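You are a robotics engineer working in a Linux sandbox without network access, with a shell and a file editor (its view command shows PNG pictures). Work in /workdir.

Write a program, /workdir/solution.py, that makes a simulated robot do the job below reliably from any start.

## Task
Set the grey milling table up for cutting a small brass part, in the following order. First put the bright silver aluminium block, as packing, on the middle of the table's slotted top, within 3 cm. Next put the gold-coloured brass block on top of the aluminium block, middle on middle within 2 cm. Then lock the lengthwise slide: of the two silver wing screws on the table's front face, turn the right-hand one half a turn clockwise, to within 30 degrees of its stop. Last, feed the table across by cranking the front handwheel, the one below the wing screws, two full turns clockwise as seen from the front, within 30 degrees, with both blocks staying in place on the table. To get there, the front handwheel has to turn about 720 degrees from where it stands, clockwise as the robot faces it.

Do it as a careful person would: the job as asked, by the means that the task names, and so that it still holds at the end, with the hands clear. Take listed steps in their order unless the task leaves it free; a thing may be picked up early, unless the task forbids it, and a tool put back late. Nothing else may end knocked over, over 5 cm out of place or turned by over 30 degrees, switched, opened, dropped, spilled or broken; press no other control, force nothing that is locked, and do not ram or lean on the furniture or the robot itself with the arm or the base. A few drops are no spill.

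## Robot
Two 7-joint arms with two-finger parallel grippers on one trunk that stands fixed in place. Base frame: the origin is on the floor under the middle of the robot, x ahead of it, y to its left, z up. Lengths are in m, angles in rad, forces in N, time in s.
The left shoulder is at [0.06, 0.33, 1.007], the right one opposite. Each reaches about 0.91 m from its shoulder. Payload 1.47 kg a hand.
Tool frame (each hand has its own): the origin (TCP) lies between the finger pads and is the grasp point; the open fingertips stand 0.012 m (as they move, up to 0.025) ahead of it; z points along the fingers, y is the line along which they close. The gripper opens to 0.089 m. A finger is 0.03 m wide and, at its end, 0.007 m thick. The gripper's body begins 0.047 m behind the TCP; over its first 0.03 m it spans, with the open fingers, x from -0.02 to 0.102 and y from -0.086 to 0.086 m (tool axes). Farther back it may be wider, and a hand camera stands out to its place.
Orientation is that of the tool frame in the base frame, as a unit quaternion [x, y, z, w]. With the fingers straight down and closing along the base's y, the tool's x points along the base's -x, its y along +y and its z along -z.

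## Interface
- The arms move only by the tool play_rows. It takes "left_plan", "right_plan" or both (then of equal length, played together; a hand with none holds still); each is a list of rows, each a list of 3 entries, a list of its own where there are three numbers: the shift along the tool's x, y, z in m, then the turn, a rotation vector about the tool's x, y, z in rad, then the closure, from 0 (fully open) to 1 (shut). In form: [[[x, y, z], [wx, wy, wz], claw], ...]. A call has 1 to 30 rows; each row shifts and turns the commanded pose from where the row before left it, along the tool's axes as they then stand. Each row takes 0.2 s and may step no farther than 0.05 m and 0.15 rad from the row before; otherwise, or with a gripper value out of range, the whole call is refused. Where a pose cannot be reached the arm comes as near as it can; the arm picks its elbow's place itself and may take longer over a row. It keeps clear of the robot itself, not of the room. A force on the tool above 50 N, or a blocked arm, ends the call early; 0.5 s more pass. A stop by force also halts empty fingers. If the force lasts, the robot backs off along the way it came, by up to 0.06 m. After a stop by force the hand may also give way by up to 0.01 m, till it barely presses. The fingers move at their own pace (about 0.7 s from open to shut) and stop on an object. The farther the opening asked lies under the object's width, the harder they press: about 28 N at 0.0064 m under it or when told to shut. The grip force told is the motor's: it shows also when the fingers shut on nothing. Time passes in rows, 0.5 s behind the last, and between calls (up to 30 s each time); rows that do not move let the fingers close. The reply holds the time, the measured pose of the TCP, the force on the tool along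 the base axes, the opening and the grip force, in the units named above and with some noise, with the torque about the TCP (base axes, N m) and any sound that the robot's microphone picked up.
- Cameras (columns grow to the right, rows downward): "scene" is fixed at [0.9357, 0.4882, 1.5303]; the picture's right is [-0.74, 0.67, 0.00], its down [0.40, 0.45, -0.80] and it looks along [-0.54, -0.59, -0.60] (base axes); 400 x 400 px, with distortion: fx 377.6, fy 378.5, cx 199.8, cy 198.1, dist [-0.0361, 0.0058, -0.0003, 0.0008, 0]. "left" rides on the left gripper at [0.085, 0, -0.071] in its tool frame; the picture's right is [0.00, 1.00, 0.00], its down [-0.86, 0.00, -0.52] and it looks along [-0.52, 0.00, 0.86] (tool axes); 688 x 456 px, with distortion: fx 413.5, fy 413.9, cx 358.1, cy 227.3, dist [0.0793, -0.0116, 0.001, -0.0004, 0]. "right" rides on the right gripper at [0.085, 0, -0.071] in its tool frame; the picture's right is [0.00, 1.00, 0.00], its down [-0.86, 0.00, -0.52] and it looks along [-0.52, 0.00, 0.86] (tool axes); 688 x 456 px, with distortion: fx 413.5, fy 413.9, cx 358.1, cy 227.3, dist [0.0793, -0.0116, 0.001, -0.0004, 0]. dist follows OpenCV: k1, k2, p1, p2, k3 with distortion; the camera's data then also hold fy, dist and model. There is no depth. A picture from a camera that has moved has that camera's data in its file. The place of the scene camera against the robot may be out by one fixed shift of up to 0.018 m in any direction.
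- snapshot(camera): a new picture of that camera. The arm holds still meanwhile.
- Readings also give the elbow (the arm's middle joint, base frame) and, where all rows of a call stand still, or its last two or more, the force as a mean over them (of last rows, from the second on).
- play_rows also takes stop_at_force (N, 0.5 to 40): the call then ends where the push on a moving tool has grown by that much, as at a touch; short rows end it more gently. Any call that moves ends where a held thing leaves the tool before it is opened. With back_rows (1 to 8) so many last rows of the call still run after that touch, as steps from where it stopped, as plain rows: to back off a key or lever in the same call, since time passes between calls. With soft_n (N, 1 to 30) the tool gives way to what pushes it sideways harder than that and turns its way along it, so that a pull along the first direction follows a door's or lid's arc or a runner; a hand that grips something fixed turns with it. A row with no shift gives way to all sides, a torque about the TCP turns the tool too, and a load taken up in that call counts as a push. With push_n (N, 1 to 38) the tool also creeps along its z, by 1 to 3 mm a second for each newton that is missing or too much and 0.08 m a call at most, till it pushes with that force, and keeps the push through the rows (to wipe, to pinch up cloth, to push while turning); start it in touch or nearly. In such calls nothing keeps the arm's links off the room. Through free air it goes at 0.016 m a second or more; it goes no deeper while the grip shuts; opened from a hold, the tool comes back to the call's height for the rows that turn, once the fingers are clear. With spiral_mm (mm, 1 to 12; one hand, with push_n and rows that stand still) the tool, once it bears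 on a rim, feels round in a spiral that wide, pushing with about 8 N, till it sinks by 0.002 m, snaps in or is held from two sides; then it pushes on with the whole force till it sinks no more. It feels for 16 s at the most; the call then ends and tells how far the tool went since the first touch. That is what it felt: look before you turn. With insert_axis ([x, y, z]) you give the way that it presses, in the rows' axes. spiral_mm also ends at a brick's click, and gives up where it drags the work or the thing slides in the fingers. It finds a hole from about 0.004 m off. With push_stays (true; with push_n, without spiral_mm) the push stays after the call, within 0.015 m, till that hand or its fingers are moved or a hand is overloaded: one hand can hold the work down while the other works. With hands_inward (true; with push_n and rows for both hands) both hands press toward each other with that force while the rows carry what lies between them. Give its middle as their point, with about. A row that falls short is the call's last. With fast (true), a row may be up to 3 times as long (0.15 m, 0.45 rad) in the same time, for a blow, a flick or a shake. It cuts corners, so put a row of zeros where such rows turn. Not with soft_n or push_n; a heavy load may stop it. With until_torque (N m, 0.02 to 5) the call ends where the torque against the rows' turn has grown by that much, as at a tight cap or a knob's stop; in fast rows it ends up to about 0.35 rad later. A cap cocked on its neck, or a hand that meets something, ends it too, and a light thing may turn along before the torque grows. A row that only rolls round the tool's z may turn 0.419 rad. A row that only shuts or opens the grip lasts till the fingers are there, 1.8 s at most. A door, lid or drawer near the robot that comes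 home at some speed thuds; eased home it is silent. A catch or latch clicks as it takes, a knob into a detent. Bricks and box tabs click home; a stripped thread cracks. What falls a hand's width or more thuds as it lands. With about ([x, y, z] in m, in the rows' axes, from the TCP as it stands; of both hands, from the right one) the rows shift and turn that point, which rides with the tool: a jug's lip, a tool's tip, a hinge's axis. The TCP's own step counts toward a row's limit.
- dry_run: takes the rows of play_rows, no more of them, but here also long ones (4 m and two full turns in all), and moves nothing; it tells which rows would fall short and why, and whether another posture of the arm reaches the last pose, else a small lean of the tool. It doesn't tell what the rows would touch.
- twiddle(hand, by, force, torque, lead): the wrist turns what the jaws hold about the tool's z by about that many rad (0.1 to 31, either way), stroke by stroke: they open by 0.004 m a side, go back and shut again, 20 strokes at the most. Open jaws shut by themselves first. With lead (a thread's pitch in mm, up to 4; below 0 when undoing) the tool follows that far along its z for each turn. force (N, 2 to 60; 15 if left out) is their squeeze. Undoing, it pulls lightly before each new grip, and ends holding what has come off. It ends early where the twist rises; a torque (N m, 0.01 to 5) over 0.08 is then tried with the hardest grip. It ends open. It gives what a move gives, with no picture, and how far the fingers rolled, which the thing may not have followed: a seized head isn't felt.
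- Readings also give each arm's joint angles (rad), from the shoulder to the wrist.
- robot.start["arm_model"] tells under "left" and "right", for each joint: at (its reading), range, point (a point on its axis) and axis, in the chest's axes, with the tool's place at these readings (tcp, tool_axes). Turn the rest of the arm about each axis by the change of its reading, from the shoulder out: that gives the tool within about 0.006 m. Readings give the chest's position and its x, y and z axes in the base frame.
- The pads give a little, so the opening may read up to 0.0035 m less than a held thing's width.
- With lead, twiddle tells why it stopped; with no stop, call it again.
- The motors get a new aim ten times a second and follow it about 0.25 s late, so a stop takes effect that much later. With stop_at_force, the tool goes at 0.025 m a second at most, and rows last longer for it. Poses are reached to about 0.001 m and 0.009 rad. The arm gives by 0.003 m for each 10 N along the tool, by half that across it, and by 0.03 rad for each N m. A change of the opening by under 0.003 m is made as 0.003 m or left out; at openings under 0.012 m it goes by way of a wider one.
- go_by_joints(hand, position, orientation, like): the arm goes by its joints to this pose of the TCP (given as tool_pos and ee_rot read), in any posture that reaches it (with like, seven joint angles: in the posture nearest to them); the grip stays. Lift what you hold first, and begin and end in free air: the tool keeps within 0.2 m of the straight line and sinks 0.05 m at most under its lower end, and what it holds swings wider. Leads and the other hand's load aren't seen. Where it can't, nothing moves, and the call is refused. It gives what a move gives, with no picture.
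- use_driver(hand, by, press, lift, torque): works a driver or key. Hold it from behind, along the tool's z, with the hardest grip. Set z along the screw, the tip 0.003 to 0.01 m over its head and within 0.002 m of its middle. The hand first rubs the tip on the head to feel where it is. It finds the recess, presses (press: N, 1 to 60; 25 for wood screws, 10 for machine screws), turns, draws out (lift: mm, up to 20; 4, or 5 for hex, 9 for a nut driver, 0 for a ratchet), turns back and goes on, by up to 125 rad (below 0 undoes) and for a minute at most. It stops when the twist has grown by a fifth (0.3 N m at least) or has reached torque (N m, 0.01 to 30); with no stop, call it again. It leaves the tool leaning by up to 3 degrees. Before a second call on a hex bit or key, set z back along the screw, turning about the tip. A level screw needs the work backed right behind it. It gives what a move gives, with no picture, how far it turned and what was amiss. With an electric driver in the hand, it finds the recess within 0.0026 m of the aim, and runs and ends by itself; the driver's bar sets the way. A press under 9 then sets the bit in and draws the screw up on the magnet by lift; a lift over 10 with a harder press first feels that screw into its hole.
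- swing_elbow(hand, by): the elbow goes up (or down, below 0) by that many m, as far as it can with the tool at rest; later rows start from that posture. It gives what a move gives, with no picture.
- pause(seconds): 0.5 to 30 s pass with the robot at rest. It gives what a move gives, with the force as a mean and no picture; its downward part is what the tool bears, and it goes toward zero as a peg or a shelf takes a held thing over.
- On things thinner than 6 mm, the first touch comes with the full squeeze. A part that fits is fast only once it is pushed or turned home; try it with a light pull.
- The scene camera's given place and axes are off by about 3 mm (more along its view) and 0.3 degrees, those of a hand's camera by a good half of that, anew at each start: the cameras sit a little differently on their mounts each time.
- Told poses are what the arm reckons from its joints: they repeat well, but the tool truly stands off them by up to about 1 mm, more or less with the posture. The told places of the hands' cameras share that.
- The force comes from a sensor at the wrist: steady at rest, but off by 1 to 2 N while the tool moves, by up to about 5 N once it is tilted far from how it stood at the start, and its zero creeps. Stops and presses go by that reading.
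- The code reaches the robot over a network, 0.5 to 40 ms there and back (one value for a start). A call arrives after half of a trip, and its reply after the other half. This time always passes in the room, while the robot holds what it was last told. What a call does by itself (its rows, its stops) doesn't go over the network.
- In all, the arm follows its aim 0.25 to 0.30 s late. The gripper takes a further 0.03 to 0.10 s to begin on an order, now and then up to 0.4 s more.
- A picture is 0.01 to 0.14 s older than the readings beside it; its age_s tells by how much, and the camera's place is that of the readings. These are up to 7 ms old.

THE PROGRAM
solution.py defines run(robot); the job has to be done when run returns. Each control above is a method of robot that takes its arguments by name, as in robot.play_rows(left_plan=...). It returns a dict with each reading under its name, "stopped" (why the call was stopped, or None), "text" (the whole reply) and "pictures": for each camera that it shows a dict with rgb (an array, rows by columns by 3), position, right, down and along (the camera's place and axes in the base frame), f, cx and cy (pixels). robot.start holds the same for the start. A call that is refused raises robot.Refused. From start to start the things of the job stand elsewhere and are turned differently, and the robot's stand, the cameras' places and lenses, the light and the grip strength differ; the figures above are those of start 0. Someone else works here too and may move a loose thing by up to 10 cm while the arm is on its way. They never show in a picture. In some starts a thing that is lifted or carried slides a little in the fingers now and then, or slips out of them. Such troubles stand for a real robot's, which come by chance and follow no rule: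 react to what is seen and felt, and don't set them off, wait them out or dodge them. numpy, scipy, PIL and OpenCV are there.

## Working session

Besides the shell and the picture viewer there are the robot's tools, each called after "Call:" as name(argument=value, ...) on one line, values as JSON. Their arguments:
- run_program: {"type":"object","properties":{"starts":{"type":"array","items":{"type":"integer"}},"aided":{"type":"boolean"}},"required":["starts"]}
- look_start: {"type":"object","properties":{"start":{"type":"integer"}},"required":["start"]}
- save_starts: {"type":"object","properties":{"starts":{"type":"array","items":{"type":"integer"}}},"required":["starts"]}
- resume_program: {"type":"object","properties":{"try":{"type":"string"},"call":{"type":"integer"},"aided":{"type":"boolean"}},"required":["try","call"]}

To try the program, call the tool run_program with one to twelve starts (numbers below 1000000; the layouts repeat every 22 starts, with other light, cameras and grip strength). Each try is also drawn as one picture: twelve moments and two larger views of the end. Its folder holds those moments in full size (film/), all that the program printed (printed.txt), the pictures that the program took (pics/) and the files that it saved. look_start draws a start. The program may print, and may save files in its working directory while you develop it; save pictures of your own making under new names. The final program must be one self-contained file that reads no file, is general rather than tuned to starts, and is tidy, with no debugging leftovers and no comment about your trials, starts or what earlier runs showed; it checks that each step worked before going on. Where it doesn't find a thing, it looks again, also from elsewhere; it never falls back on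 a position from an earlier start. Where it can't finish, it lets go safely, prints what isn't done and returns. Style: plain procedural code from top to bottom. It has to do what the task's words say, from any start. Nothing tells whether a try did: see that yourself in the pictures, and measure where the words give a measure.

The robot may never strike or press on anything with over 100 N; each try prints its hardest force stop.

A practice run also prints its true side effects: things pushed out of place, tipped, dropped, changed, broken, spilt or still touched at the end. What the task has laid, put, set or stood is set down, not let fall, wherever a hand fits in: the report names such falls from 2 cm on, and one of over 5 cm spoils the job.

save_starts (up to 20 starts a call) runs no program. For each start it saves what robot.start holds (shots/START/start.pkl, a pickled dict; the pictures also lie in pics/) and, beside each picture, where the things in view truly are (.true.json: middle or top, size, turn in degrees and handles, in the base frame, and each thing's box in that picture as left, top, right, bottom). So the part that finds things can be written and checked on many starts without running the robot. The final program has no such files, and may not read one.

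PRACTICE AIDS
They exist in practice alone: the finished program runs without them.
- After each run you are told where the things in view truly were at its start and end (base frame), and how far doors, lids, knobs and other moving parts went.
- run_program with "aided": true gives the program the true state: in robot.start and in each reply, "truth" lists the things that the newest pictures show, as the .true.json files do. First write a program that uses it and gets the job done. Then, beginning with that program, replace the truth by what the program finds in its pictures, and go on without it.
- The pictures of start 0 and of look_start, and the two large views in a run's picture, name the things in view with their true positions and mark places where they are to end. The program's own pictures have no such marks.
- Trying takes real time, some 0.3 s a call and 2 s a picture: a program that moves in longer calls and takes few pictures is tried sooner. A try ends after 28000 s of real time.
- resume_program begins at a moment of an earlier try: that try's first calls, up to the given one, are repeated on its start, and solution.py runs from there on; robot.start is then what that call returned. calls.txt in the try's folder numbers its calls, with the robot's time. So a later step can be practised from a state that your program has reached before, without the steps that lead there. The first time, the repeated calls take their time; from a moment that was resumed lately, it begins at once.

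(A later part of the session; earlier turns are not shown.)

View /workdir/view/m_left.png

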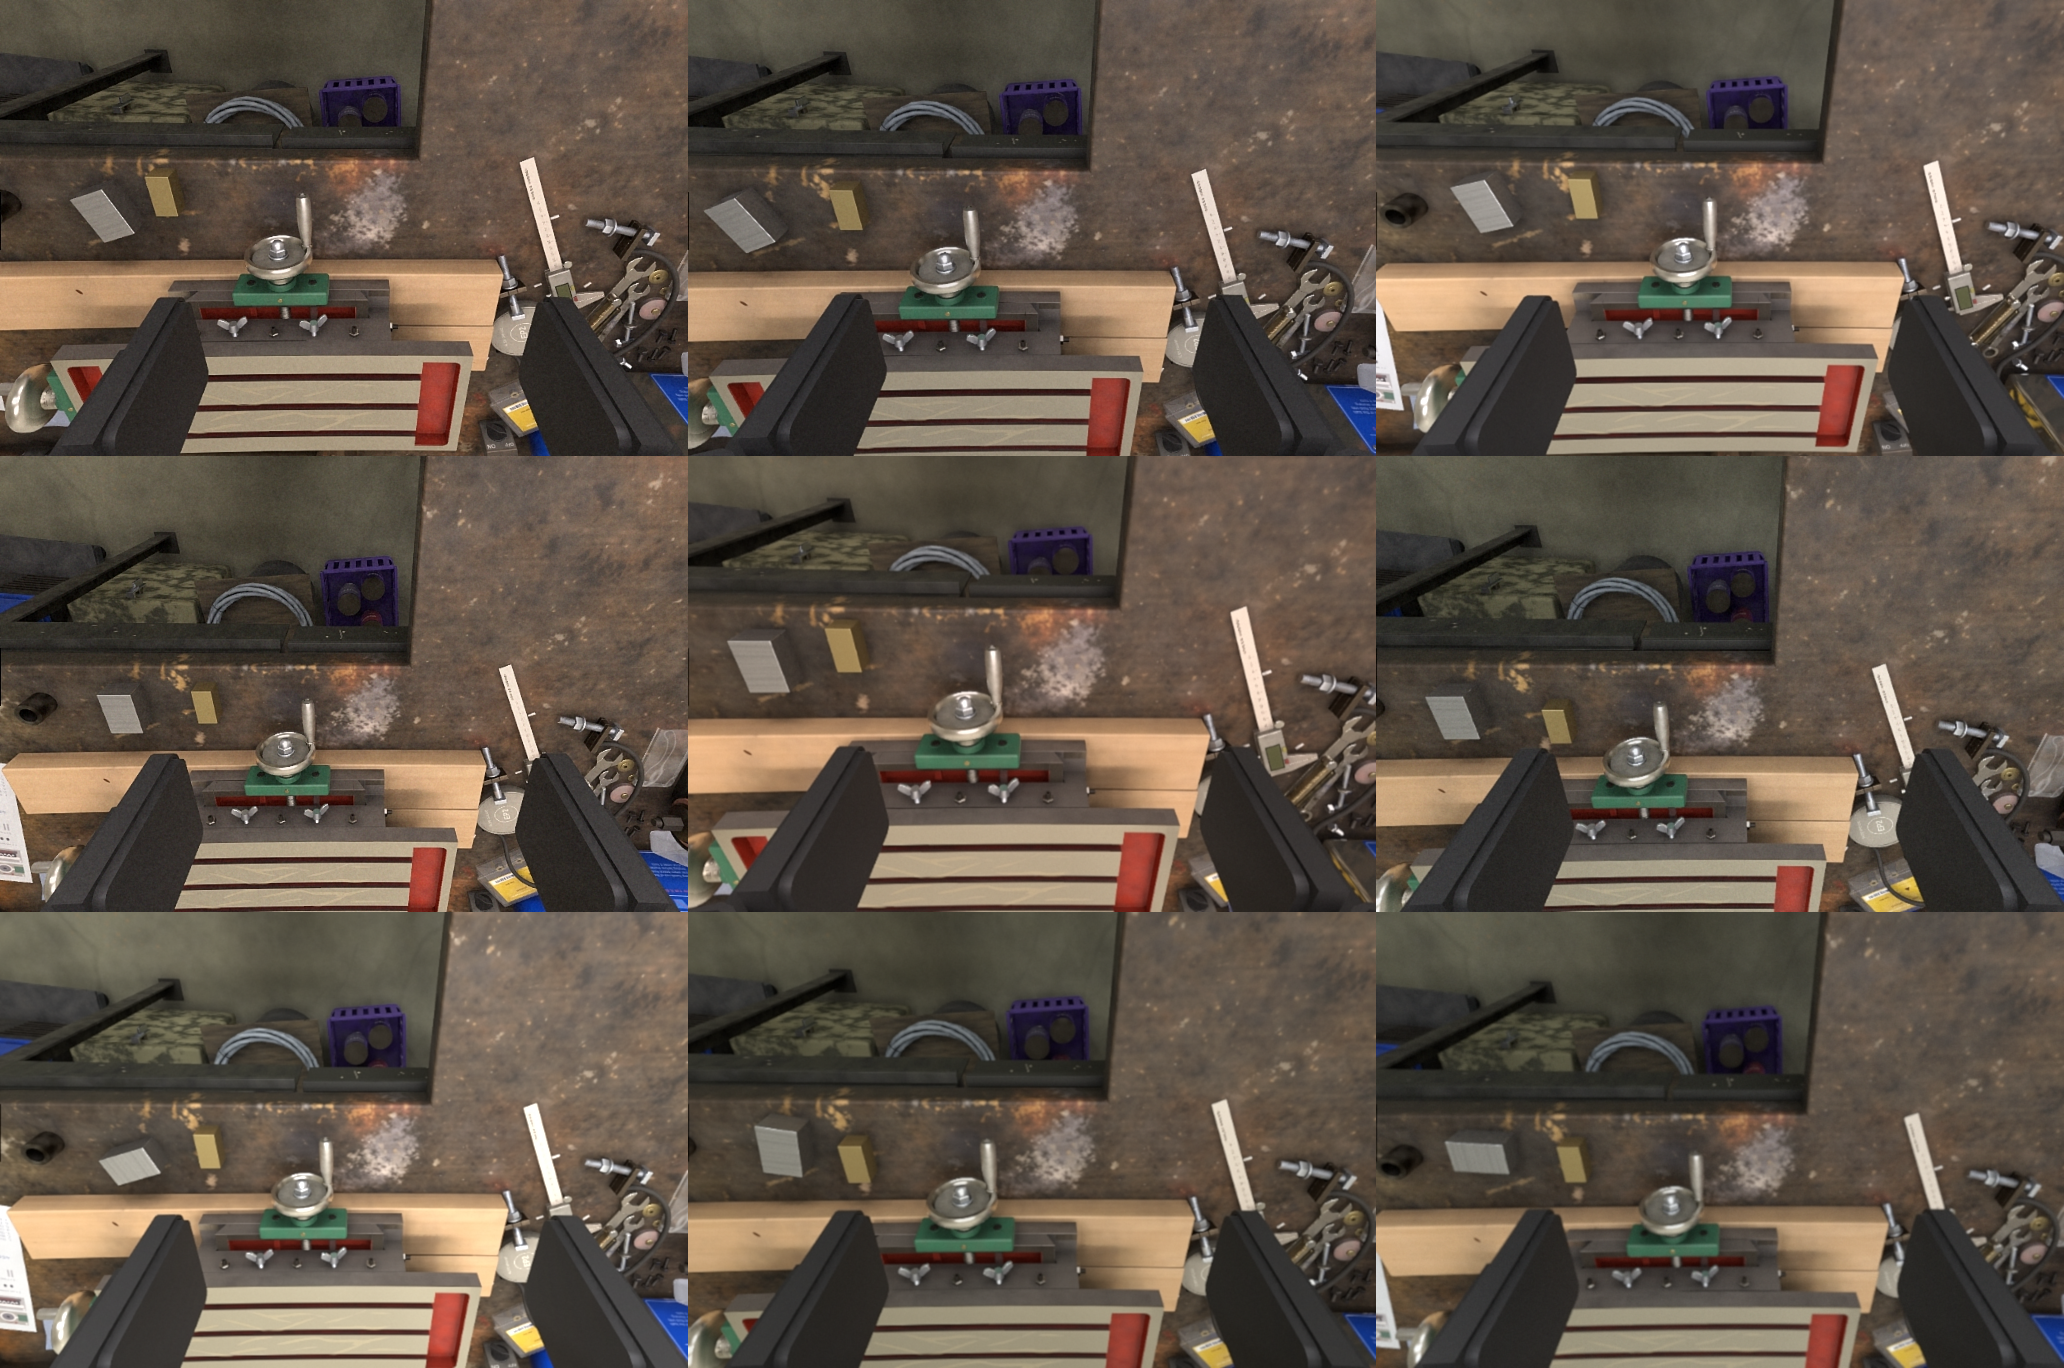

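View /workdir/view/m_scene.png

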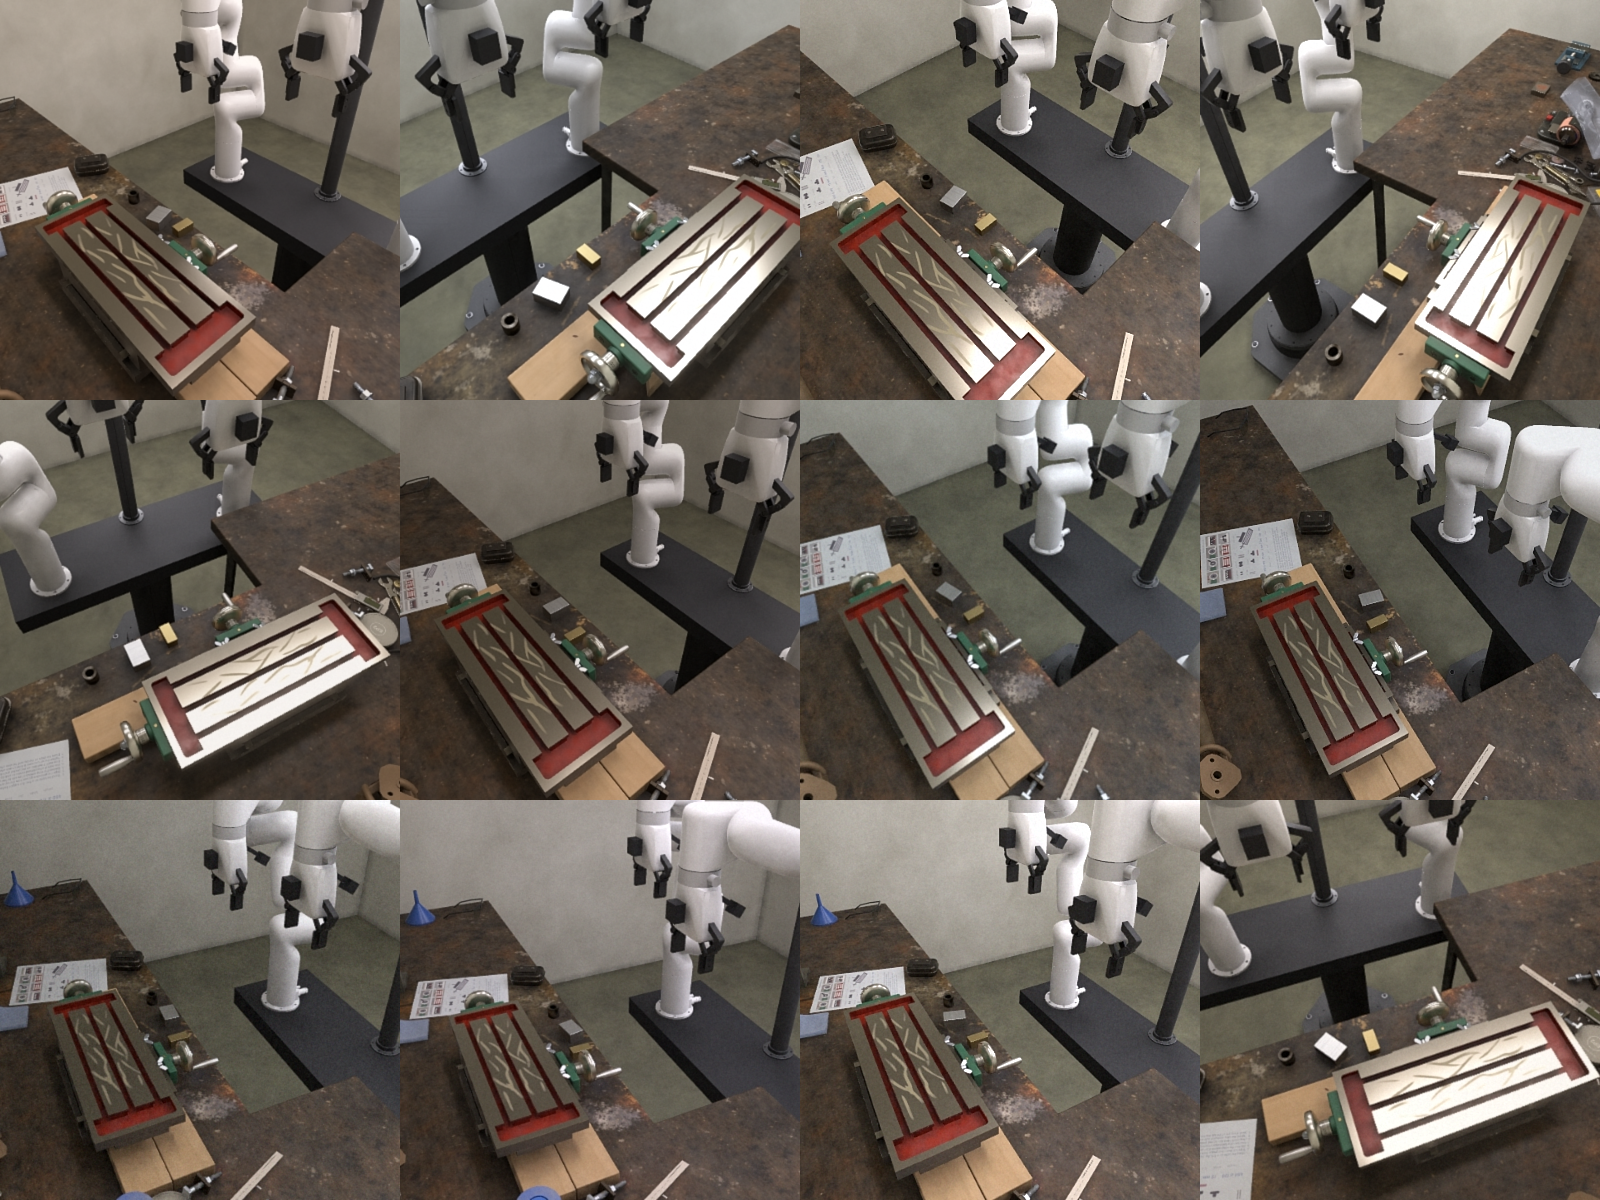

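```bash
cd /workdir; cat > dev/lib0.py <<'E'
import numpy as np, pickle, time
from scipy.spatial.transform import Rotation as Rot
S={}
def note(r):
    S.update({k:v for k,v in r.items() if k!='pictures'}); return r
def pose(h):
    return np.array(S[h+'_tool_pos']), Rot.from_quat(S[h+'_ee_rot']).as_matrix()
def rx(a): return Rot.from_rotvec([np.radians(a),0,0]).as_matrix()
def ry(a): return Rot.from_rotvec([0,np.radians(a),0]).as_matrix()
def rz(a): return Rot.from_rotvec([0,0,np.radians(a)]).as_matrix()
DOWN=np.diag([-1.,1,-1])
def rows_through(p,R,poses,claw,step=0.04,turn=0.13):
    rows=[]
    for q,Q in poses:
        q=np.array(q,float)
        w=Rot.from_matrix(R.T@Q).as_rotvec()
        n=max(1,int(np.ceil(max(np.linalg.norm(q-p)/step,np.linalg.norm(w)/turn))))
        d=(q-p)/n; dR=Rot.from_rotvec(w/n).as_matrix()
        for i in range(n):
            rows.append([(R.T@d).tolist(),(w/n).tolist(),claw]); R=R@dR
        p=q
    return rows
def move(robot,h,poses,claw=0.,step=0.04,turn=0.13,**kw):
    p,R=pose(h)
    rows=rows_through(p,R,poses,claw,step,turn)
    for i in range(0,len(rows),30):
        r=note(robot.play_rows(**{h+'_plan':rows[i:i+30]},**kw))
        if r['stopped']: print('STOP',r['text']); break
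    p,R=pose(h)
    print(h,'err mm',np.round((p-poses[-1][0])*1e3,1),'deg',np.round(np.degrees(Rot.from_matrix(R@poses[-1][1].T).as_rotvec()),2),'q',S[h+'_joint angles'],'F',S[h+'_contact_force'],'w',S[h+'_gripper_width'],'t',S['t'])
    return r
CAM=np.array([0.085,0,-0.071]); ALONG=np.array([-0.517,0,0.856])
def view(target,R,dist):
    return np.array(target)-R@(CAM+ALONG*dist),R
E
cat dev/lib0.py > solution.py; cat >> solution.py <<'E'
def run(robot):
    note(robot.start)
    r=move(robot,'left',[([0.33,0.33,1.25],DOWN)])
    print(r['text'], r.keys(), list(r['pictures']))
    W=np.array([0.61,0.03,0.975])
    # default orientation, several views
    for tgt,R,d in [([0.62,0.03,0.97],DOWN,0.36),([0.61,0.009,0.981],DOWN,0.2),([0.61,0.009,0.981],ry(-25)@DOWN,0.24),([0.54,0.07,0.946],ry(-25)@DOWN,0.27),
                    ([0.56,0.05,0.96],rz(45)@ry(-15)@DOWN,0.28),([0.56,0.05,0.96],rz(90)@DOWN,0.28)]:
        move(robot,'right',[view(tgt,R,d)])
        r=robot.snapshot(camera='right')
    print(r['text'], r.keys(), list(r['pictures']))
    R=rz(179)@DOWN
    move(robot,'right',[([0.5,0,1.15],R)])
    for tgt,R,d in [([0.6,0.03,0.97],ry(-31)@R,0.27),([0.61,0.009,0.981],ry(-31)@R,0.19),([0.61,0.009,0.981],ry(-60)@R,0.2),([0.61,0.009,0.981],ry(-85)@R,0.22),([0.55,0.06,0.95],ry(-90)@R,0.28)]:
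        move(robot,'right',[view(tgt,R,d)])
        r=robot.snapshot(camera='right')
    robot.snapshot(camera='left'); robot.snapshot(camera='scene')
E
```

```text
(no output)
```

Call:
run_program(starts=[0], aided=true)

```text
start 0: the program ran to its end; ended at 18 s after 26 calls; force stops 0; side effects: none; picture: runs/003_start0/film.png
truly, at the start (base frame, m): aluminium block middle [0.514, -0.139, 0.895], turned -71.0 degrees; slotted table top top [0.715, 0.047, 1.012], turned -90.0 degrees; brass block middle [0.491, -0.071, 0.892], turned -90.0 degrees; right wing screw middle [0.614, 0.009, 0.981], turned to 0.0 degrees (shut 0.0, open 180.0); front handwheel middle [0.547, 0.061, 0.946], turned to -0.1 degrees (shut 0.0, open 360.0); steel bush middle [0.51, -0.26, 0.895], turned -90.0 degrees; front handwheel grip middle [0.504, 0.092, 0.934], turned to 0.0 degrees (shut 0.0, open 360.0); left wing screw middle [0.614, 0.1, 0.981], turned to 0.0 degrees (shut 0.0, open 180.0); end handwheel middle [0.714, -0.228, 0.989], turned to 0.0 degrees (shut 0.0, open 360.0); long board middle [0.638, 0.004, 0.897], turned -90.0 degrees; slotted table middle [0.715, 0.039, 0.995], slid to -0.0 (shut -0.095, open 0.115)
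truly, at the end (base frame, m): aluminium block middle [0.514, -0.139, 0.895], turned -71.0 degrees; slotted table top top [0.715, 0.047, 1.012], turned -90.0 degrees; brass block middle [0.491, -0.071, 0.892], turned -90.0 degrees; right wing screw middle [0.614, 0.009, 0.981], turned to 0.0 degrees (shut 0.0, open 180.0); front handwheel middle [0.547, 0.061, 0.946], turned to -0.1 degrees (shut 0.0, open 360.0); left wing screw middle [0.614, 0.1, 0.981], turned to 0.0 degrees (shut 0.0, open 180.0); front handwheel grip middle [0.504, 0.092, 0.934], turned to 0.0 degrees (shut 0.0, open 360.0); slotted table middle [0.715, 0.039, 0.995], slid to -0.0 (shut -0.095, open 0.115); long board middle [0.638, 0.004, 0.897], turned -90.0 degrees; saddle middle [0.714, 0.055, 0.966], slid to -0.0 (shut -0.025, open 0.075); cross slide table middle [0.693, 0.055, 0.94], turned -90.0 degrees; end handwheel middle [0.714, -0.228, 0.989], turned to 0.0 degrees (shut 0.0, open 360.0); mitred board middle [0.726, 0.082, 0.897], turned -90.0 degrees; steel bush middle [0.51, -0.26, 0.895], turned -90.0 degrees; wide bench drawer middle [0.641, -0.168, 0.768], slid to 0.0 (shut 0.0, open 0.3); narrow bench drawer middle [0.65, 0.152, 0.773], slid to 0.0 (shut 0.0, open 0.3)
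truly, parts that move: right wing screw turns from 0 (shut) to 180 (open) degrees: 0 at the start, 0 to 0 on the way, 0 at the end; front handwheel turns from 0 (shut) to 360 (open) degrees: -0.1 at the start, -0.1 to -0.1 on the way, -0.1 at the end; front handwheel grip turns from 0 (shut) to 360 (open) degrees: 0 at the start, 0 to 0 on the way, 0 at the end; left wing screw turns from 0 (shut) to 180 (open) degrees: 0 at the start, 0 to 0 on the way, 0 at the end; end handwheel turns from 0 (shut) to 360 (open) degrees: 0 at the start, 0 to 0 on the way, 0 at the end; slotted table slides from -95 (shut) to 115 (open) mm: -0 at the start, -0 to -0 on the way, -0 at the end; saddle slides from -25 (shut) to 75 (open) mm: -0 at the start, -0 to -0 on the way, -0 at the end; end handwheel grip turns from 0 (shut) to 360 (open) degrees: -0 at the start, -0 to -0 on the way, -0 at the end
.429]
right_elbow: [0.0531, -0.3989, 1.297]
left joints allow a turn about the tool's z of: [1.396, -6.283]
chest position: [0.0001, -0.0, 1.007]
chest axes: [[1.0, 0.0, 0.0], [0.0, 1.0, 0.0001], [0.0, -0.0001, 1.0]] dict_keys(['stopped', 'text', 't', 'left_tool_pos', 'left_ee_rot', 'left_contact_force', 'left_ft_torque', 'left_gripper_width', 'left_grip_force', 'left_joint angles', 'left_elbow', 'right_tool_pos', 'right_ee_rot', 'right_contact_force', 'right_ft_torque', 'right_gripper_width', 'right_grip_force', 'right_joint angles', 'right_elbow', "left joints allow a turn about the tool's z of", 'chest position', 'chest axes', 'truth', 'pictures']) []
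right err mm [-22.8 -25.9  -3.7] deg [0. 0. 0.] q [0.761, 0.677, -0.466, 0.36, 0.339, 2.133, -2.569] F [0.2, -0.2, -0.1] w 0.0889 t 3.5
right err mm [-0.1 -0.8  1.4] deg [0. 0. 0.] q [0.712, 0.717, -0.351, 0.705, 0.23, 1.745, -2.658] F [0.2, -0.2, 0.2] w 0.0889 t 5.7
right err mm [ 0.3  0.6 -0.9] deg [ 0.2  -0.07  0.16] q [1.133, 0.051, -0.407, 1.773, -0.314, 1.005, -2.286] F [0.0, -0.7, 0.6] w 0.0889 t 7.1
right err mm [-0.6  0.4  0.6] deg [-0.17 -0.07 -0.27] q [1.236, 0.002, -0.267, 1.852, -0.41, 1.072, -2.011] F [0.3, -0.5, 0.4] w 0.0889 t 8.3
right err mm [ 0.4 -0.3 -1.2] deg [-0.07  0.17  0.07] q [2.346, -0.632, -1.307, 1.719, -0.679, 1.356, -2.848] F [0.1, -0.1, -0.6] w 0.0889 t 11.6
right err mm [-37.5  -5.8 -11.9] deg [  7.43  -2.69 -22.78] q [3.058, -1.381, -0.759, 1.299, -1.634, 2.267, -3.06] F [0.4, -1.2, -0.4] w 0.0889 t 13.2
taken dict_keys(['stopped', 'text', 'taken', 'truth', 'pictures']) ['right']
right err mm [ 21.4 -16.2 -32.8] deg [   8.54    3.71 -111.61] q [3.053, -1.382, -0.759, 1.309, -1.632, 2.267, -3.054] F [0.2, -0.7, 0.0] w 0.0889 t 14.7
right err mm [-43.8 -44.3 -19.6] deg [  38.34   24.15 -105.96] q [3.053, -1.386, -0.759, 1.312, -1.63, 2.265, -3.06] F [0.4, -0.7, 0.3] w 0.0889 t 15.4
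right err mm [-55.1 -24.3  49.4] deg [  38.45   23.48 -105.87] q [3.051, -1.386, -0.763, 1.323, -1.63, 2.267, -3.054] F [0.4, -0.1, 0.1] w 0.0889 t 16.2
right err mm [-13.1 -24.4  67.7] deg [ 65.15  42.35 -94.89] q [3.049, -1.388, -0.763, 1.326, -1.628, 2.265, -3.063] F [0.0, -0.4, 0.1] w 0.0889 t 16.9
right err mm [ 22.3 -24.2  94.9] deg [ 87.22  57.34 -81.03] q [3.047, -1.386, -0.766, 1.335, -1.628, 2.267, -3.06] F [0.0, -0.4, 0.3] w 0.0889 t 17.7
right err mm [134.1 -74.2 103.9] deg [ 91.4   59.85 -77.58] q [3.044, -1.388, -0.77, 1.349, -1.628, 2.269, -3.051] F [0.1, -0.1, 0.1] w 0.0889 t 18.4
```

```bash
cd /workdir; ls runs/003_start0 runs/003_start0/pics; cat runs/003_start0/calls.txt; head -30 runs/003_start0/printed.txt; cat > dev/mont.py <<'E'
import sys
from PIL import Image
out=sys.argv[1]; n=int(sys.argv[2]); fs=sys.argv[3:]
ims=[Image.open(f).convert('RGB') for f in fs]
w=max(i.width for i in ims); h=max(i.height for i in ims)
W=Image.new('RGB',(w*n,h*((len(ims)+n-1)//n)))
for i,im in enumerate(ims): W.paste(im,((i%n)*w,(i//n)*h))
W.save(out)
E
python3 dev/mont.py view/a.png 2 $(ls runs/003_start0/pics/*right.png | head -6)
```

```text
runs/003_start0:
calls.txt
film
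film.png
pics
printed.txt
solution.py

runs/003_start0/pics:
000_left.json
000_left.png
000_right.json
000_right.png
000_scene.json
000_scene.png
003_right.json
003_right.png
006_right.json
006_right.png
008_right.json
008_right.png
010_right.json
010_right.png
013_right.json
013_right.png
015_right.json
015_right.png
018_right.json
018_right.png
020_right.json
020_right.png
023_right.json
023_right.png
025_right.json
025_right.png
027_right.json
027_right.png
028_left.json
028_left.png
029_scene.json
029_scene.png
1 1.6 s play_rows
2 3.5 s play_rows
3 3.5 s snapshot
4 5.7 s play_rows
5 5.8 s snapshot
6 7.1 s play_rows
7 7.1 s snapshot
8 8.3 s play_rows
9 8.4 s snapshot
10 11.6 s play_rows
11 11.6 s snapshot
12 13.2 s play_rows
13 13.2 s snapshot
14 14.7 s play_rows
15 15.4 s play_rows
16 15.4 s snapshot
17 16.2 s play_rows
18 16.2 s snapshot
19 16.9 s play_rows
20 16.9 s snapshot
21 17.7 s play_rows
22 17.7 s snapshot
23 18.4 s play_rows
24 18.4 s snapshot
25 18.4 s snapshot
26 18.5 s snapshot
left err mm [ 0.2  0.8 -0.9] deg [-0.23 -0.11  0.  ] q [0.915, -0.606, -0.461, 1.641, -0.284, 2.037, -2.745] F [-0.1, 0.1, 0.2] w 0.0889 t 1.6
t: 1.6
left_tool_pos: [0.3302, 0.3308, 1.2491]
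left_ee_rot: [0.0, 1.0, -0.002, 0.001]
left_contact_force: [-0.1, 0.1, 0.2]
left_ft_torque: [-0.01, -0.02, -0.01]
left_gripper_width: 0.0889
left_grip_force: 0.1
left_joint angles: [0.915, -0.606, -0.461, 1.641, -0.284, 2.037, -2.745]
left_elbow: [-0.0001, 0.4462, 1.275]
right_tool_pos: [0.3625, -0.1476, 1.1889]
right_ee_rot: [0.0, 1.0, 0.0, 0.0]
right_contact_force: [0.0, -0.3, 0.1]
right_ft_torque: [0.04, 0.0, 0.0]
right_gripper_width: 0.0889
right_grip_force: 0.0
right_joint angles: [1.148, -0.382, -0.433, 1.731, -0.161, 1.759, -2.429]
right_elbow: [0.0531, -0.3989, 1.297]
left joints allow a turn about the tool's z of: [1.396, -6.283]
chest position: [0.0001, -0.0, 1.007]
chest axes: [[1.0, 0.0, 0.0], [0.0, 1.0, 0.0001], [0.0, -0.0001, 1.0]] dict_keys(['stopped', 'text', 't', 'left_tool_pos', 'left_ee_rot', 'left_contact_force', 'left_ft_torque', 'left_gripper_width', 'left_grip_force', 'left_joint angles', 'left_elbow', 'right_tool_pos', 'right_ee_rot', 'right_contact_force', 'right_ft_torque', 'right_gripper_width', 'right_grip_force', 'right_joint angles', 'right_elbow', "left joints allow a turn about the tool's z of", 'chest position', 'chest axes', 'truth', 'pictures']) []
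right err mm [-22.8 -25.9  -3.7] deg [0. 0. 0.] q [0.761, 0.677, -0.466, 0.36, 0.339, 2.133, -2.569] F [0.2, -0.2, -0.1] w 0.0889 t 3.5
right err mm [-0.1 -0.8  1.4] deg [0. 0. 0.] q [0.712, 0.717, -0.351, 0.705, 0.23, 1.745, -2.658] F [0.2, -0.2, 0.2] w 0.0889 t 5.7
right err mm [ 0.3  0.6 -0.9] deg [ 0.2  -0.07  0.16] q [1.133, 0.051, -0.407, 1.773, -0.314, 1.005, -2.286] F [0.0, -0.7, 0.6] w 0.0889 t 7.1
right err mm [-0.6  0.4  0.6] deg [-0.17 -0.07 -0.27] q [1.236, 0.002, -0.267, 1.852, -0.41, 1.072, -2.011] F [0.3, -0.5, 0.4] w 0.0889 t 8.3
right err mm [ 0.4 -0.3 -1.2] deg [-0.07  0.17  0.07] q [2.346, -0.632, -1.307, 1.719, -0.679, 1.356, -2.848] F [0.1, -0.1, -0.6] w 0.0889 t 11.6
right err mm [-37.5  -5.8 -11.9] deg [  7.43  -2.69 -22.78] q [3.058, -1.381, -0.759, 1.299, -1.634, 2.267, -3.06] F [0.4, -1.2, -0.4] w 0.0889 t 13.2
taken dict_keys(['stopped', 'text', 'taken', 'truth', 'pictures']) ['right']
right err mm [ 21.4 -16.2 -32.8] deg [   8.54    3.71 -111.61] q [3.053, -1.382, -0.759, 1.309, -1.632, 2.267, -3.054] F [0.2, -0.7, 0.0] w 0.0889 t 14.7
right err mm [-43.8 -44.3 -19.6] deg [  38.34   24.15 -105.96] q [3.053, -1.386, -0.759, 1.312, -1.63, 2.265, -3.06] F [0.4, -0.7, 0.3] w 0.0889 t 15.4
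```

View /workdir/view/a.png

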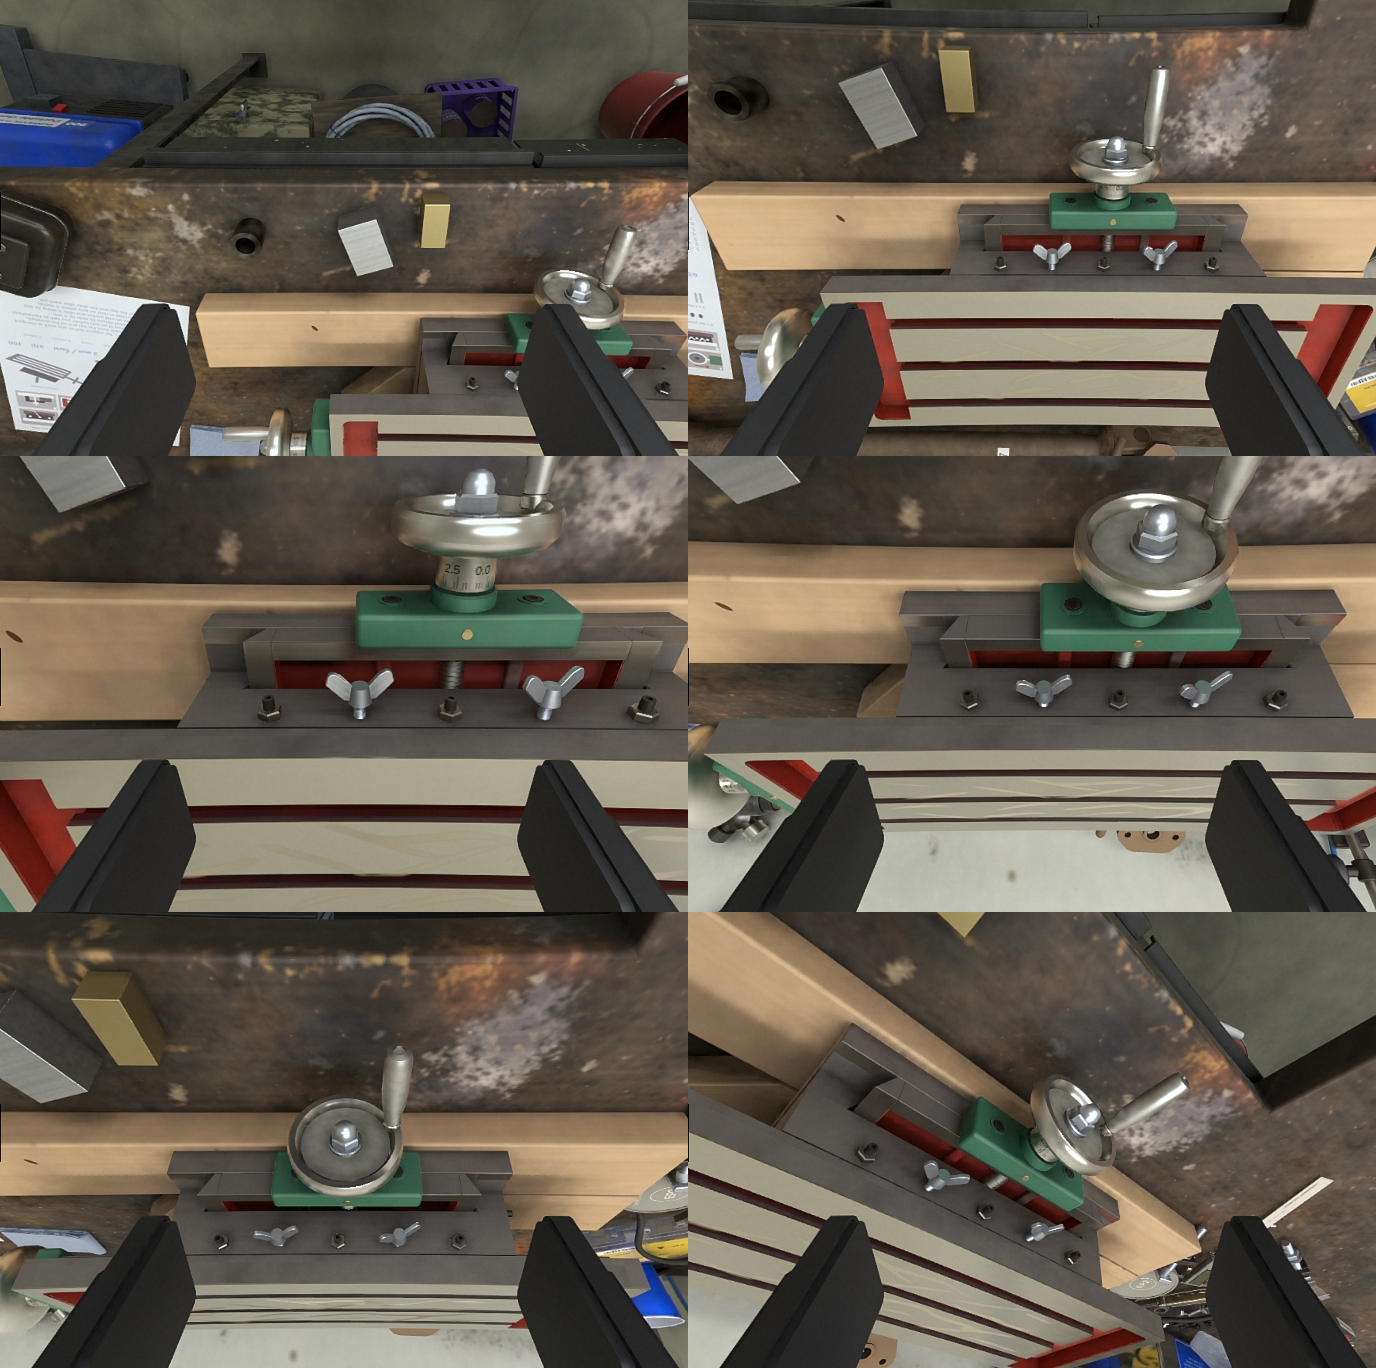

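View /workdir/runs/003_start0/film.png

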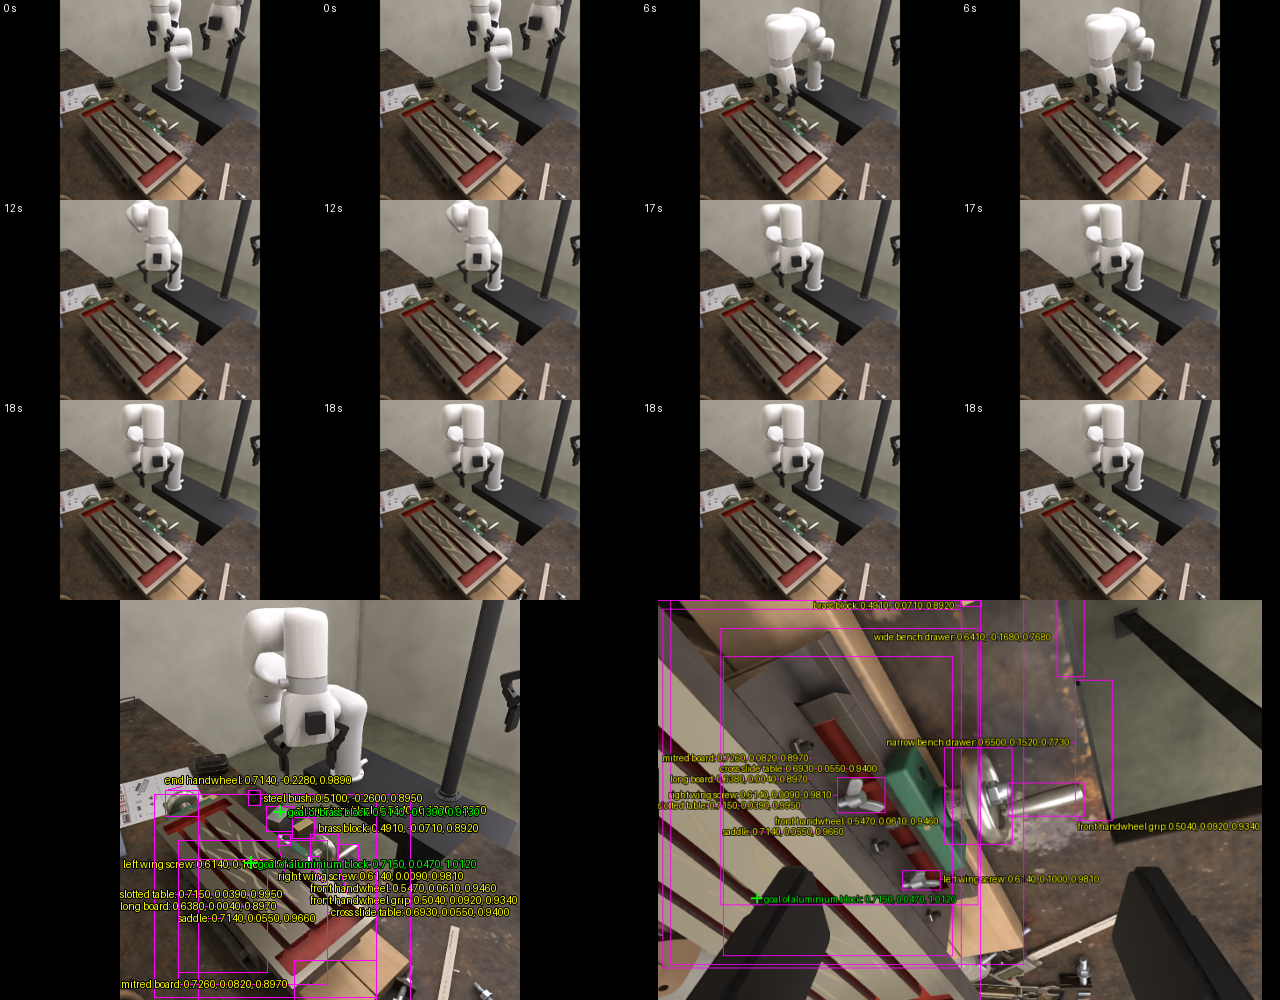

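```bash
cd /workdir; cat dev/lib0.py > solution.py; cat >> solution.py <<'E'
def run(robot):
    note(robot.start)
    move(robot,'left',[([0.33,0.33,1.25],DOWN)])
    UP=rz(-180)@DOWN
    move(robot,'right',[([0.42,-0.15,1.18],rz(-90)@DOWN),([0.45,-0.12,1.15],ry(-31)@UP)])
    for tgt,R,d in [([0.6,0.0,0.97],ry(-40)@UP,0.34),([0.61,0.009,0.981],ry(-31)@UP,0.19),([0.61,0.009,0.981],ry(-60)@UP,0.2),([0.61,0.009,0.981],ry(-85)@UP,0.22),([0.55,0.06,0.95],ry(-90)@UP,0.28),
                    ([0.55,0.05,0.96],rz(50)@ry(-75)@UP,0.26),([0.55,0.05,0.96],rz(80)@ry(-75)@UP,0.26)]:
        move(robot,'right',[view(tgt,R,d)])
        r=robot.snapshot(camera='right')
    # show the gripper to the other hand
    move(robot,'right',[([0.5,-0.05,1.15],ry(-90)@UP)])
    move(robot,'left',[([0.40,0.30,1.25],rz(-90)@DOWN)])
    RL=rz(-90)@ry(-59)@DOWN
    move(robot,'left',[view([0.42,-0.05,1.15],RL,0.36)])
    for roll in (0,90):
        for claw in (0,0.55,1):
            move(robot,'right',[([0.5,-0.05,1.15],rx(roll)@ry(-90)@UP)],claw)
            move(robot,'right',[([0.5,-0.05,1.15],rx(roll)@ry(-90)@UP)],claw)
            robot.snapshot(camera='left')
            if roll==0: robot.snapshot(camera='right')
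E
```

```text
(no output)
```

Call:
run_program(starts=[0], aided=true)

```text
start 0: the program ran to its end; ended at 44 s after 40 calls; force stops 0; side effects: none; picture: runs/004_start0/film.png
truly, at the start (base frame, m): aluminium block middle [0.514, -0.139, 0.895], turned -71.0 degrees; slotted table top top [0.715, 0.047, 1.012], turned -90.0 degrees; brass block middle [0.491, -0.071, 0.892], turned -90.0 degrees; right wing screw middle [0.614, 0.009, 0.981], turned to 0.0 degrees (shut 0.0, open 180.0); front handwheel middle [0.547, 0.061, 0.946], turned to -0.1 degrees (shut 0.0, open 360.0); steel bush middle [0.51, -0.26, 0.895], turned -90.0 degrees; front handwheel grip middle [0.504, 0.092, 0.934], turned to 0.0 degrees (shut 0.0, open 360.0); left wing screw middle [0.614, 0.1, 0.981], turned to 0.0 degrees (shut 0.0, open 180.0); end handwheel middle [0.714, -0.228, 0.989], turned to 0.0 degrees (shut 0.0, open 360.0); long board middle [0.638, 0.004, 0.897], turned -90.0 degrees; slotted table middle [0.715, 0.039, 0.995], slid to -0.0 (shut -0.095, open 0.115)
truly, at the end (base frame, m): aluminium block middle [0.514, -0.139, 0.895], turned -71.0 degrees; slotted table top top [0.715, 0.047, 1.012], turned -90.0 degrees; brass block middle [0.491, -0.071, 0.892], turned -90.0 degrees; right wing screw middle [0.614, 0.009, 0.981], turned to 0.0 degrees (shut 0.0, open 180.0); front handwheel middle [0.547, 0.061, 0.946], turned to -0.1 degrees (shut 0.0, open 360.0); left wing screw middle [0.614, 0.1, 0.981], turned to 0.0 degrees (shut 0.0, open 180.0); front handwheel grip middle [0.504, 0.092, 0.934], turned to 0.0 degrees (shut 0.0, open 360.0); slotted table middle [0.715, 0.039, 0.995], slid to -0.0 (shut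 -0.095, open 0.115); long board middle [0.638, 0.004, 0.897], turned -90.0 degrees; saddle middle [0.714, 0.055, 0.966], slid to -0.0 (shut -0.025, open 0.075); cross slide table middle [0.693, 0.055, 0.94], turned -90.0 degrees; end handwheel middle [0.714, -0.228, 0.989], turned to 0.0 degrees (shut 0.0, open 360.0); steel bush middle [0.51, -0.26, 0.895], turned -90.0 degrees; mitred board middle [0.726, 0.082, 0.897], turned -90.0 degrees; flange nut middle [0.62, 0.348, 0.895], turned -70.0 degrees; long bolt's clamp plate middle [0.63, 0.351, 0.898], slid to 0.0315 (shut 0.0, open 0.076)
truly, parts that move: right wing screw turns from 0 (shut) to 180 (open) degrees: 0 at the start, 0 to 0 on the way, 0 at the end; front handwheel turns from 0 (shut) to 360 (open) degrees: -0.1 at the start, -0.1 to -0.1 on the way, -0.1 at the end; front handwheel grip turns from 0 (shut) to 360 (open) degrees: 0 at the start, 0 to 0 on the way, 0 at the end; left wing screw turns from 0 (shut) to 180 (open) degrees: 0 at the start, 0 to 0 on the way, 0 at the end; end handwheel turns from 0 (shut) to 360 (open) degrees: 0 at the start, 0 to 0 on the way, 0 at the end; slotted table slides from -95 (shut) to 115 (open) mm: -0 at the start, -0 to -0 on the way, -0 at the end; saddle slides from -25 (shut) to 75 (open) mm: -0 at the start, -0 to -0 on the way, -0 at the end; end handwheel grip turns from 0 (shut) to 360 (open) degrees: -0 at the start, -0 to -0 on the way, -0 at the end
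2 rad)
right_tool_pos: [0.5007, -0.0507, 1.1486]
right_ee_rot: [0.707, 0.001, 0.707, 0.0]
right_contact_force: [-0.4, -0.7, 0.0]
right_ft_torque: [0.0, 0.03, 0.09]
right_gripper_width: 0.0889
right_grip_force: 0.1
right_joint angles: [-0.819, 1.066, 2.04, 2.519, -2.454, 1.761, 1.733]
right_elbow: [0.2611, -0.477, 1.1699]
left joints allow a turn about the tool's z of: [0.0, -6.283]
the left upper arm leant on something, up to 52 N
chest position: [0.0, -0.0003, 1.007]
chest axes: [[1.0, -0.0001, 0.0001], [0.0001, 1.0, 0.0004], [-0.0001, -0.0004, 1.0]]
stops so far: 1
stopped in row 9 (left hand): the arm was blocked; the commanded pose is now the measured one
left err mm [-7.4 16.7 13.5] deg [10.54  1.52  3.34] q [2.923, -1.89, 0.124, 1.904, -1.316, 2.407, -3.061] F [-0.6, 0.2, -0.2] w 0.0889 t 29.9
right err mm [0.1 1.  0. ] deg [-0.08 -0.    0.24] q [-0.812, 1.063, 2.04, 2.513, -2.45, 1.765, 1.731] F [0.0, -0.6, -0.2] w 0.0889 t 31.4
right err mm [0.1 0.6 0. ] deg [-0.08 -0.   -0.41] q [-0.806, 1.058, 2.039, 2.51, -2.445, 1.775, 1.737] F [0.1, 0.0, -0.4] w 0.0889 t 32.1
right err mm [ 0.  -0.4  0.1] deg [ 0.   -0.    0.16] q [-0.82, 1.066, 2.044, 2.519, -2.45, 1.763, 1.731] F [0.6, -0.2, -0.1] w 0.0395 t 33.4
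right err mm [-0.1  0.1 -0.2] deg [ 0.   -0.    0.16] q [-0.815, 1.063, 2.042, 2.517, -2.45, 1.765, 1.733] F [0.3, -0.2, -0.1] w 0.0395 t 34.1
right err mm [-0.1 -0.3 -0.1] deg [ 0.   -0.    0.16] q [-0.817, 1.065, 2.044, 2.517, -2.45, 1.763, 1.733] F [0.3, 0.0, 0.0] w 0.0 t 35.4
right err mm [ 0.5  0.3 -0.2] deg [ 0.   -0.   -0.32] q [-0.808, 1.058, 2.04, 2.512, -2.447, 1.775, 1.738] F [0.1, -0.5, 0.0] w 0.0 t 36.1
right err mm [-0.1 -0.2 -0.1] deg [ 0.   -0.23  0.23] q [-0.618, 1.492, 1.991, 2.56, -2.817, 1.981, 2.965] F [0.2, -0.5, -0.3] w 0.0889 t 39.3
right err mm [0.5 0.7 0.7] deg [ 0.23  0.11 -0.34] q [-0.604, 1.489, 1.995, 2.55, -2.812, 1.997, 2.969] F [0.0, 0.0, -0.1] w 0.0889 t 40.1
right err mm [-0.4 -0.1 -0.3] deg [-0.34 -0.11  0.23] q [-0.616, 1.491, 1.995, 2.559, -2.812, 1.983, 2.962] F [0.0, -0.4, -0.4] w 0.0403 t 41.3
right err mm [ 0.3  0.2 -0.1] deg [0.11 0.34 0.23] q [-0.613, 1.494, 1.998, 2.555, -2.808, 1.984, 2.964] F [0.2, -0.4, -0.4] w 0.0403 t 42.1
right err mm [-0.1 -0.7  0.3] deg [-0.23 -0.23 -0.23] q [-0.611, 1.487, 1.993, 2.557, -2.812, 1.993, 2.965] F [0.0, -0.1, -0.3] w 0.0 t 43.3
right err mm [-0.1  0.2 -0.7] deg [ 0.17  0.17 -0.29] q [-0.606, 1.489, 1.995, 2.553, -2.808, 1.998, 2.969] F [0.3, -0.3, -0.1] w 0.0 t 44.1
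```

```bash
cd /workdir; grep -E "err|leant|stopped" runs/004_start0/printed.txt | head -20; ls runs/004_start0/pics/*.png; python3 dev/mont.py view/a.png 2 $(ls runs/004_start0/pics/*right.png | tail -n +2 | head -8);  python3 dev/mont.py view/b.png 3 $(ls runs/004_start0/pics/*left.png | tail -n +2 | head -6)
```

```text
left err mm [ 0.2  0.8 -0.9] deg [-0.23 -0.11  0.  ] q [0.915, -0.606, -0.461, 1.641, -0.284, 2.037, -2.745] F [-0.1, 0.1, 0.2] w 0.0889 t 1.6
right err mm [0.4 0.  0.3] deg [ 0.28  0.04 -0.16] q [0.548, -0.459, 0.065, 2.14, -0.316, 1.025, 0.721] F [0.0, -0.6, 0.3] w 0.0889 t 7.3
right err mm [-0.3 -0.2 -0.5] deg [-0.29 -0.24  0.14] q [0.525, -0.054, 0.239, 1.693, -0.538, 1.028, 0.932] F [0.2, -0.3, 0.0] w 0.0889 t 9.4
right err mm [-1.4  0.7 -0.1] deg [0.11 0.4  0.03] q [0.485, 0.154, 0.209, 1.738, -0.475, 0.878, 0.925] F [0.2, -0.3, -0.1] w 0.0889 t 11.5
right err mm [ 0.4 -0.3 -0. ] deg [-0.06 -0.26  0.1 ] q [0.562, -0.024, 0.215, 2.152, -1.412, 0.658, 1.826] F [0.5, -0.6, -0.1] w 0.0889 t 13.2
right err mm [ 0.7 -0.1 -0.6] deg [ 0.    0.27 -0.  ] q [0.654, 0.03, 0.326, 2.365, -1.969, 1.117, 2.454] F [0.4, -0.4, 0.0] w 0.0889 t 15.3
right err mm [ 0.2  0.9 -0.3] deg [ 0.   -0.16 -0.16] q [0.855, 0.122, 0.518, 2.379, -1.766, 1.503, 2.485] F [-0.1, -0.3, 0.2] w 0.0889 t 16.8
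right err mm [-1.3 -0.2  0.2] deg [-0.16 -0.31 -0.3 ] q [-1.33, 1.236, 1.799, 2.539, -2.424, 0.363, 1.295] F [0.8, 0.2, -0.4] w 0.0889 t 20.4
right err mm [0.5 0.3 0.4] deg [0.48 0.16 0.13] q [-0.855, 0.848, 1.159, 1.784, -2.342, -0.768, 1.192] F [-0.2, 0.2, 0.2] w 0.0889 t 22.0
right err mm [ 0.7  0.1 -1.2] deg [-0.08 -0.    0.24] q [-0.819, 1.066, 2.04, 2.519, -2.454, 1.761, 1.733] F [0.1, -0.3, 0.2] w 0.0889 t 24.9
left err mm [-14.4   6.5   0.7] deg [-0.24  0.08 20.11] q [2.503, -1.159, -0.396, 1.333, -1.072, 2.726, -3.06] F [0.1, 0.1, 0.1] w 0.0889 t 27.6
the left upper arm leant on something, up to 52 N
stopped in row 9 (left hand): the arm was blocked; the commanded pose is now the measured one
left err mm [-7.4 16.7 13.5] deg [10.54  1.52  3.34] q [2.923, -1.89, 0.124, 1.904, -1.316, 2.407, -3.061] F [-0.6, 0.2, -0.2] w 0.0889 t 29.9
right err mm [0.1 1.  0. ] deg [-0.08 -0.    0.24] q [-0.812, 1.063, 2.04, 2.513, -2.45, 1.765, 1.731] F [0.0, -0.6, -0.2] w 0.0889 t 31.4
right err mm [0.1 0.6 0. ] deg [-0.08 -0.   -0.41] q [-0.806, 1.058, 2.039, 2.51, -2.445, 1.775, 1.737] F [0.1, 0.0, -0.4] w 0.0889 t 32.1
right err mm [ 0.  -0.4  0.1] deg [ 0.   -0.    0.16] q [-0.82, 1.066, 2.044, 2.519, -2.45, 1.763, 1.731] F [0.6, -0.2, -0.1] w 0.0395 t 33.4
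right err mm [-0.1  0.1 -0.2] deg [ 0.   -0.    0.16] q [-0.815, 1.063, 2.042, 2.517, -2.45, 1.765, 1.733] F [0.3, -0.2, -0.1] w 0.0395 t 34.1
right err mm [-0.1 -0.3 -0.1] deg [ 0.   -0.    0.16] q [-0.817, 1.065, 2.044, 2.517, -2.45, 1.763, 1.733] F [0.3, 0.0, 0.0] w 0.0 t 35.4
right err mm [ 0.5  0.3 -0.2] deg [ 0.   -0.   -0.32] q [-0.808, 1.058, 2.04, 2.512, -2.447, 1.775, 1.738] F [0.1, -0.5, 0.0] w 0.0 t 36.1
runs/004_start0/pics/000_left.png
runs/004_start0/pics/000_right.png
runs/004_start0/pics/000_scene.png
runs/004_start0/pics/005_right.png
runs/004_start0/pics/007_right.png
runs/004_start0/pics/010_right.png
runs/004_start0/pics/012_right.png
runs/004_start0/pics/014_right.png
runs/004_start0/pics/017_right.png
runs/004_start0/pics/019_right.png
runs/004_start0/pics/026_left.png
runs/004_start0/pics/027_right.png
runs/004_start0/pics/031_left.png
runs/004_start0/pics/032_right.png
runs/004_start0/pics/035_left.png
runs/004_start0/pics/036_right.png
runs/004_start0/pics/040_left.png
runs/004_start0/pics/043_left.png
runs/004_start0/pics/046_left.png
```

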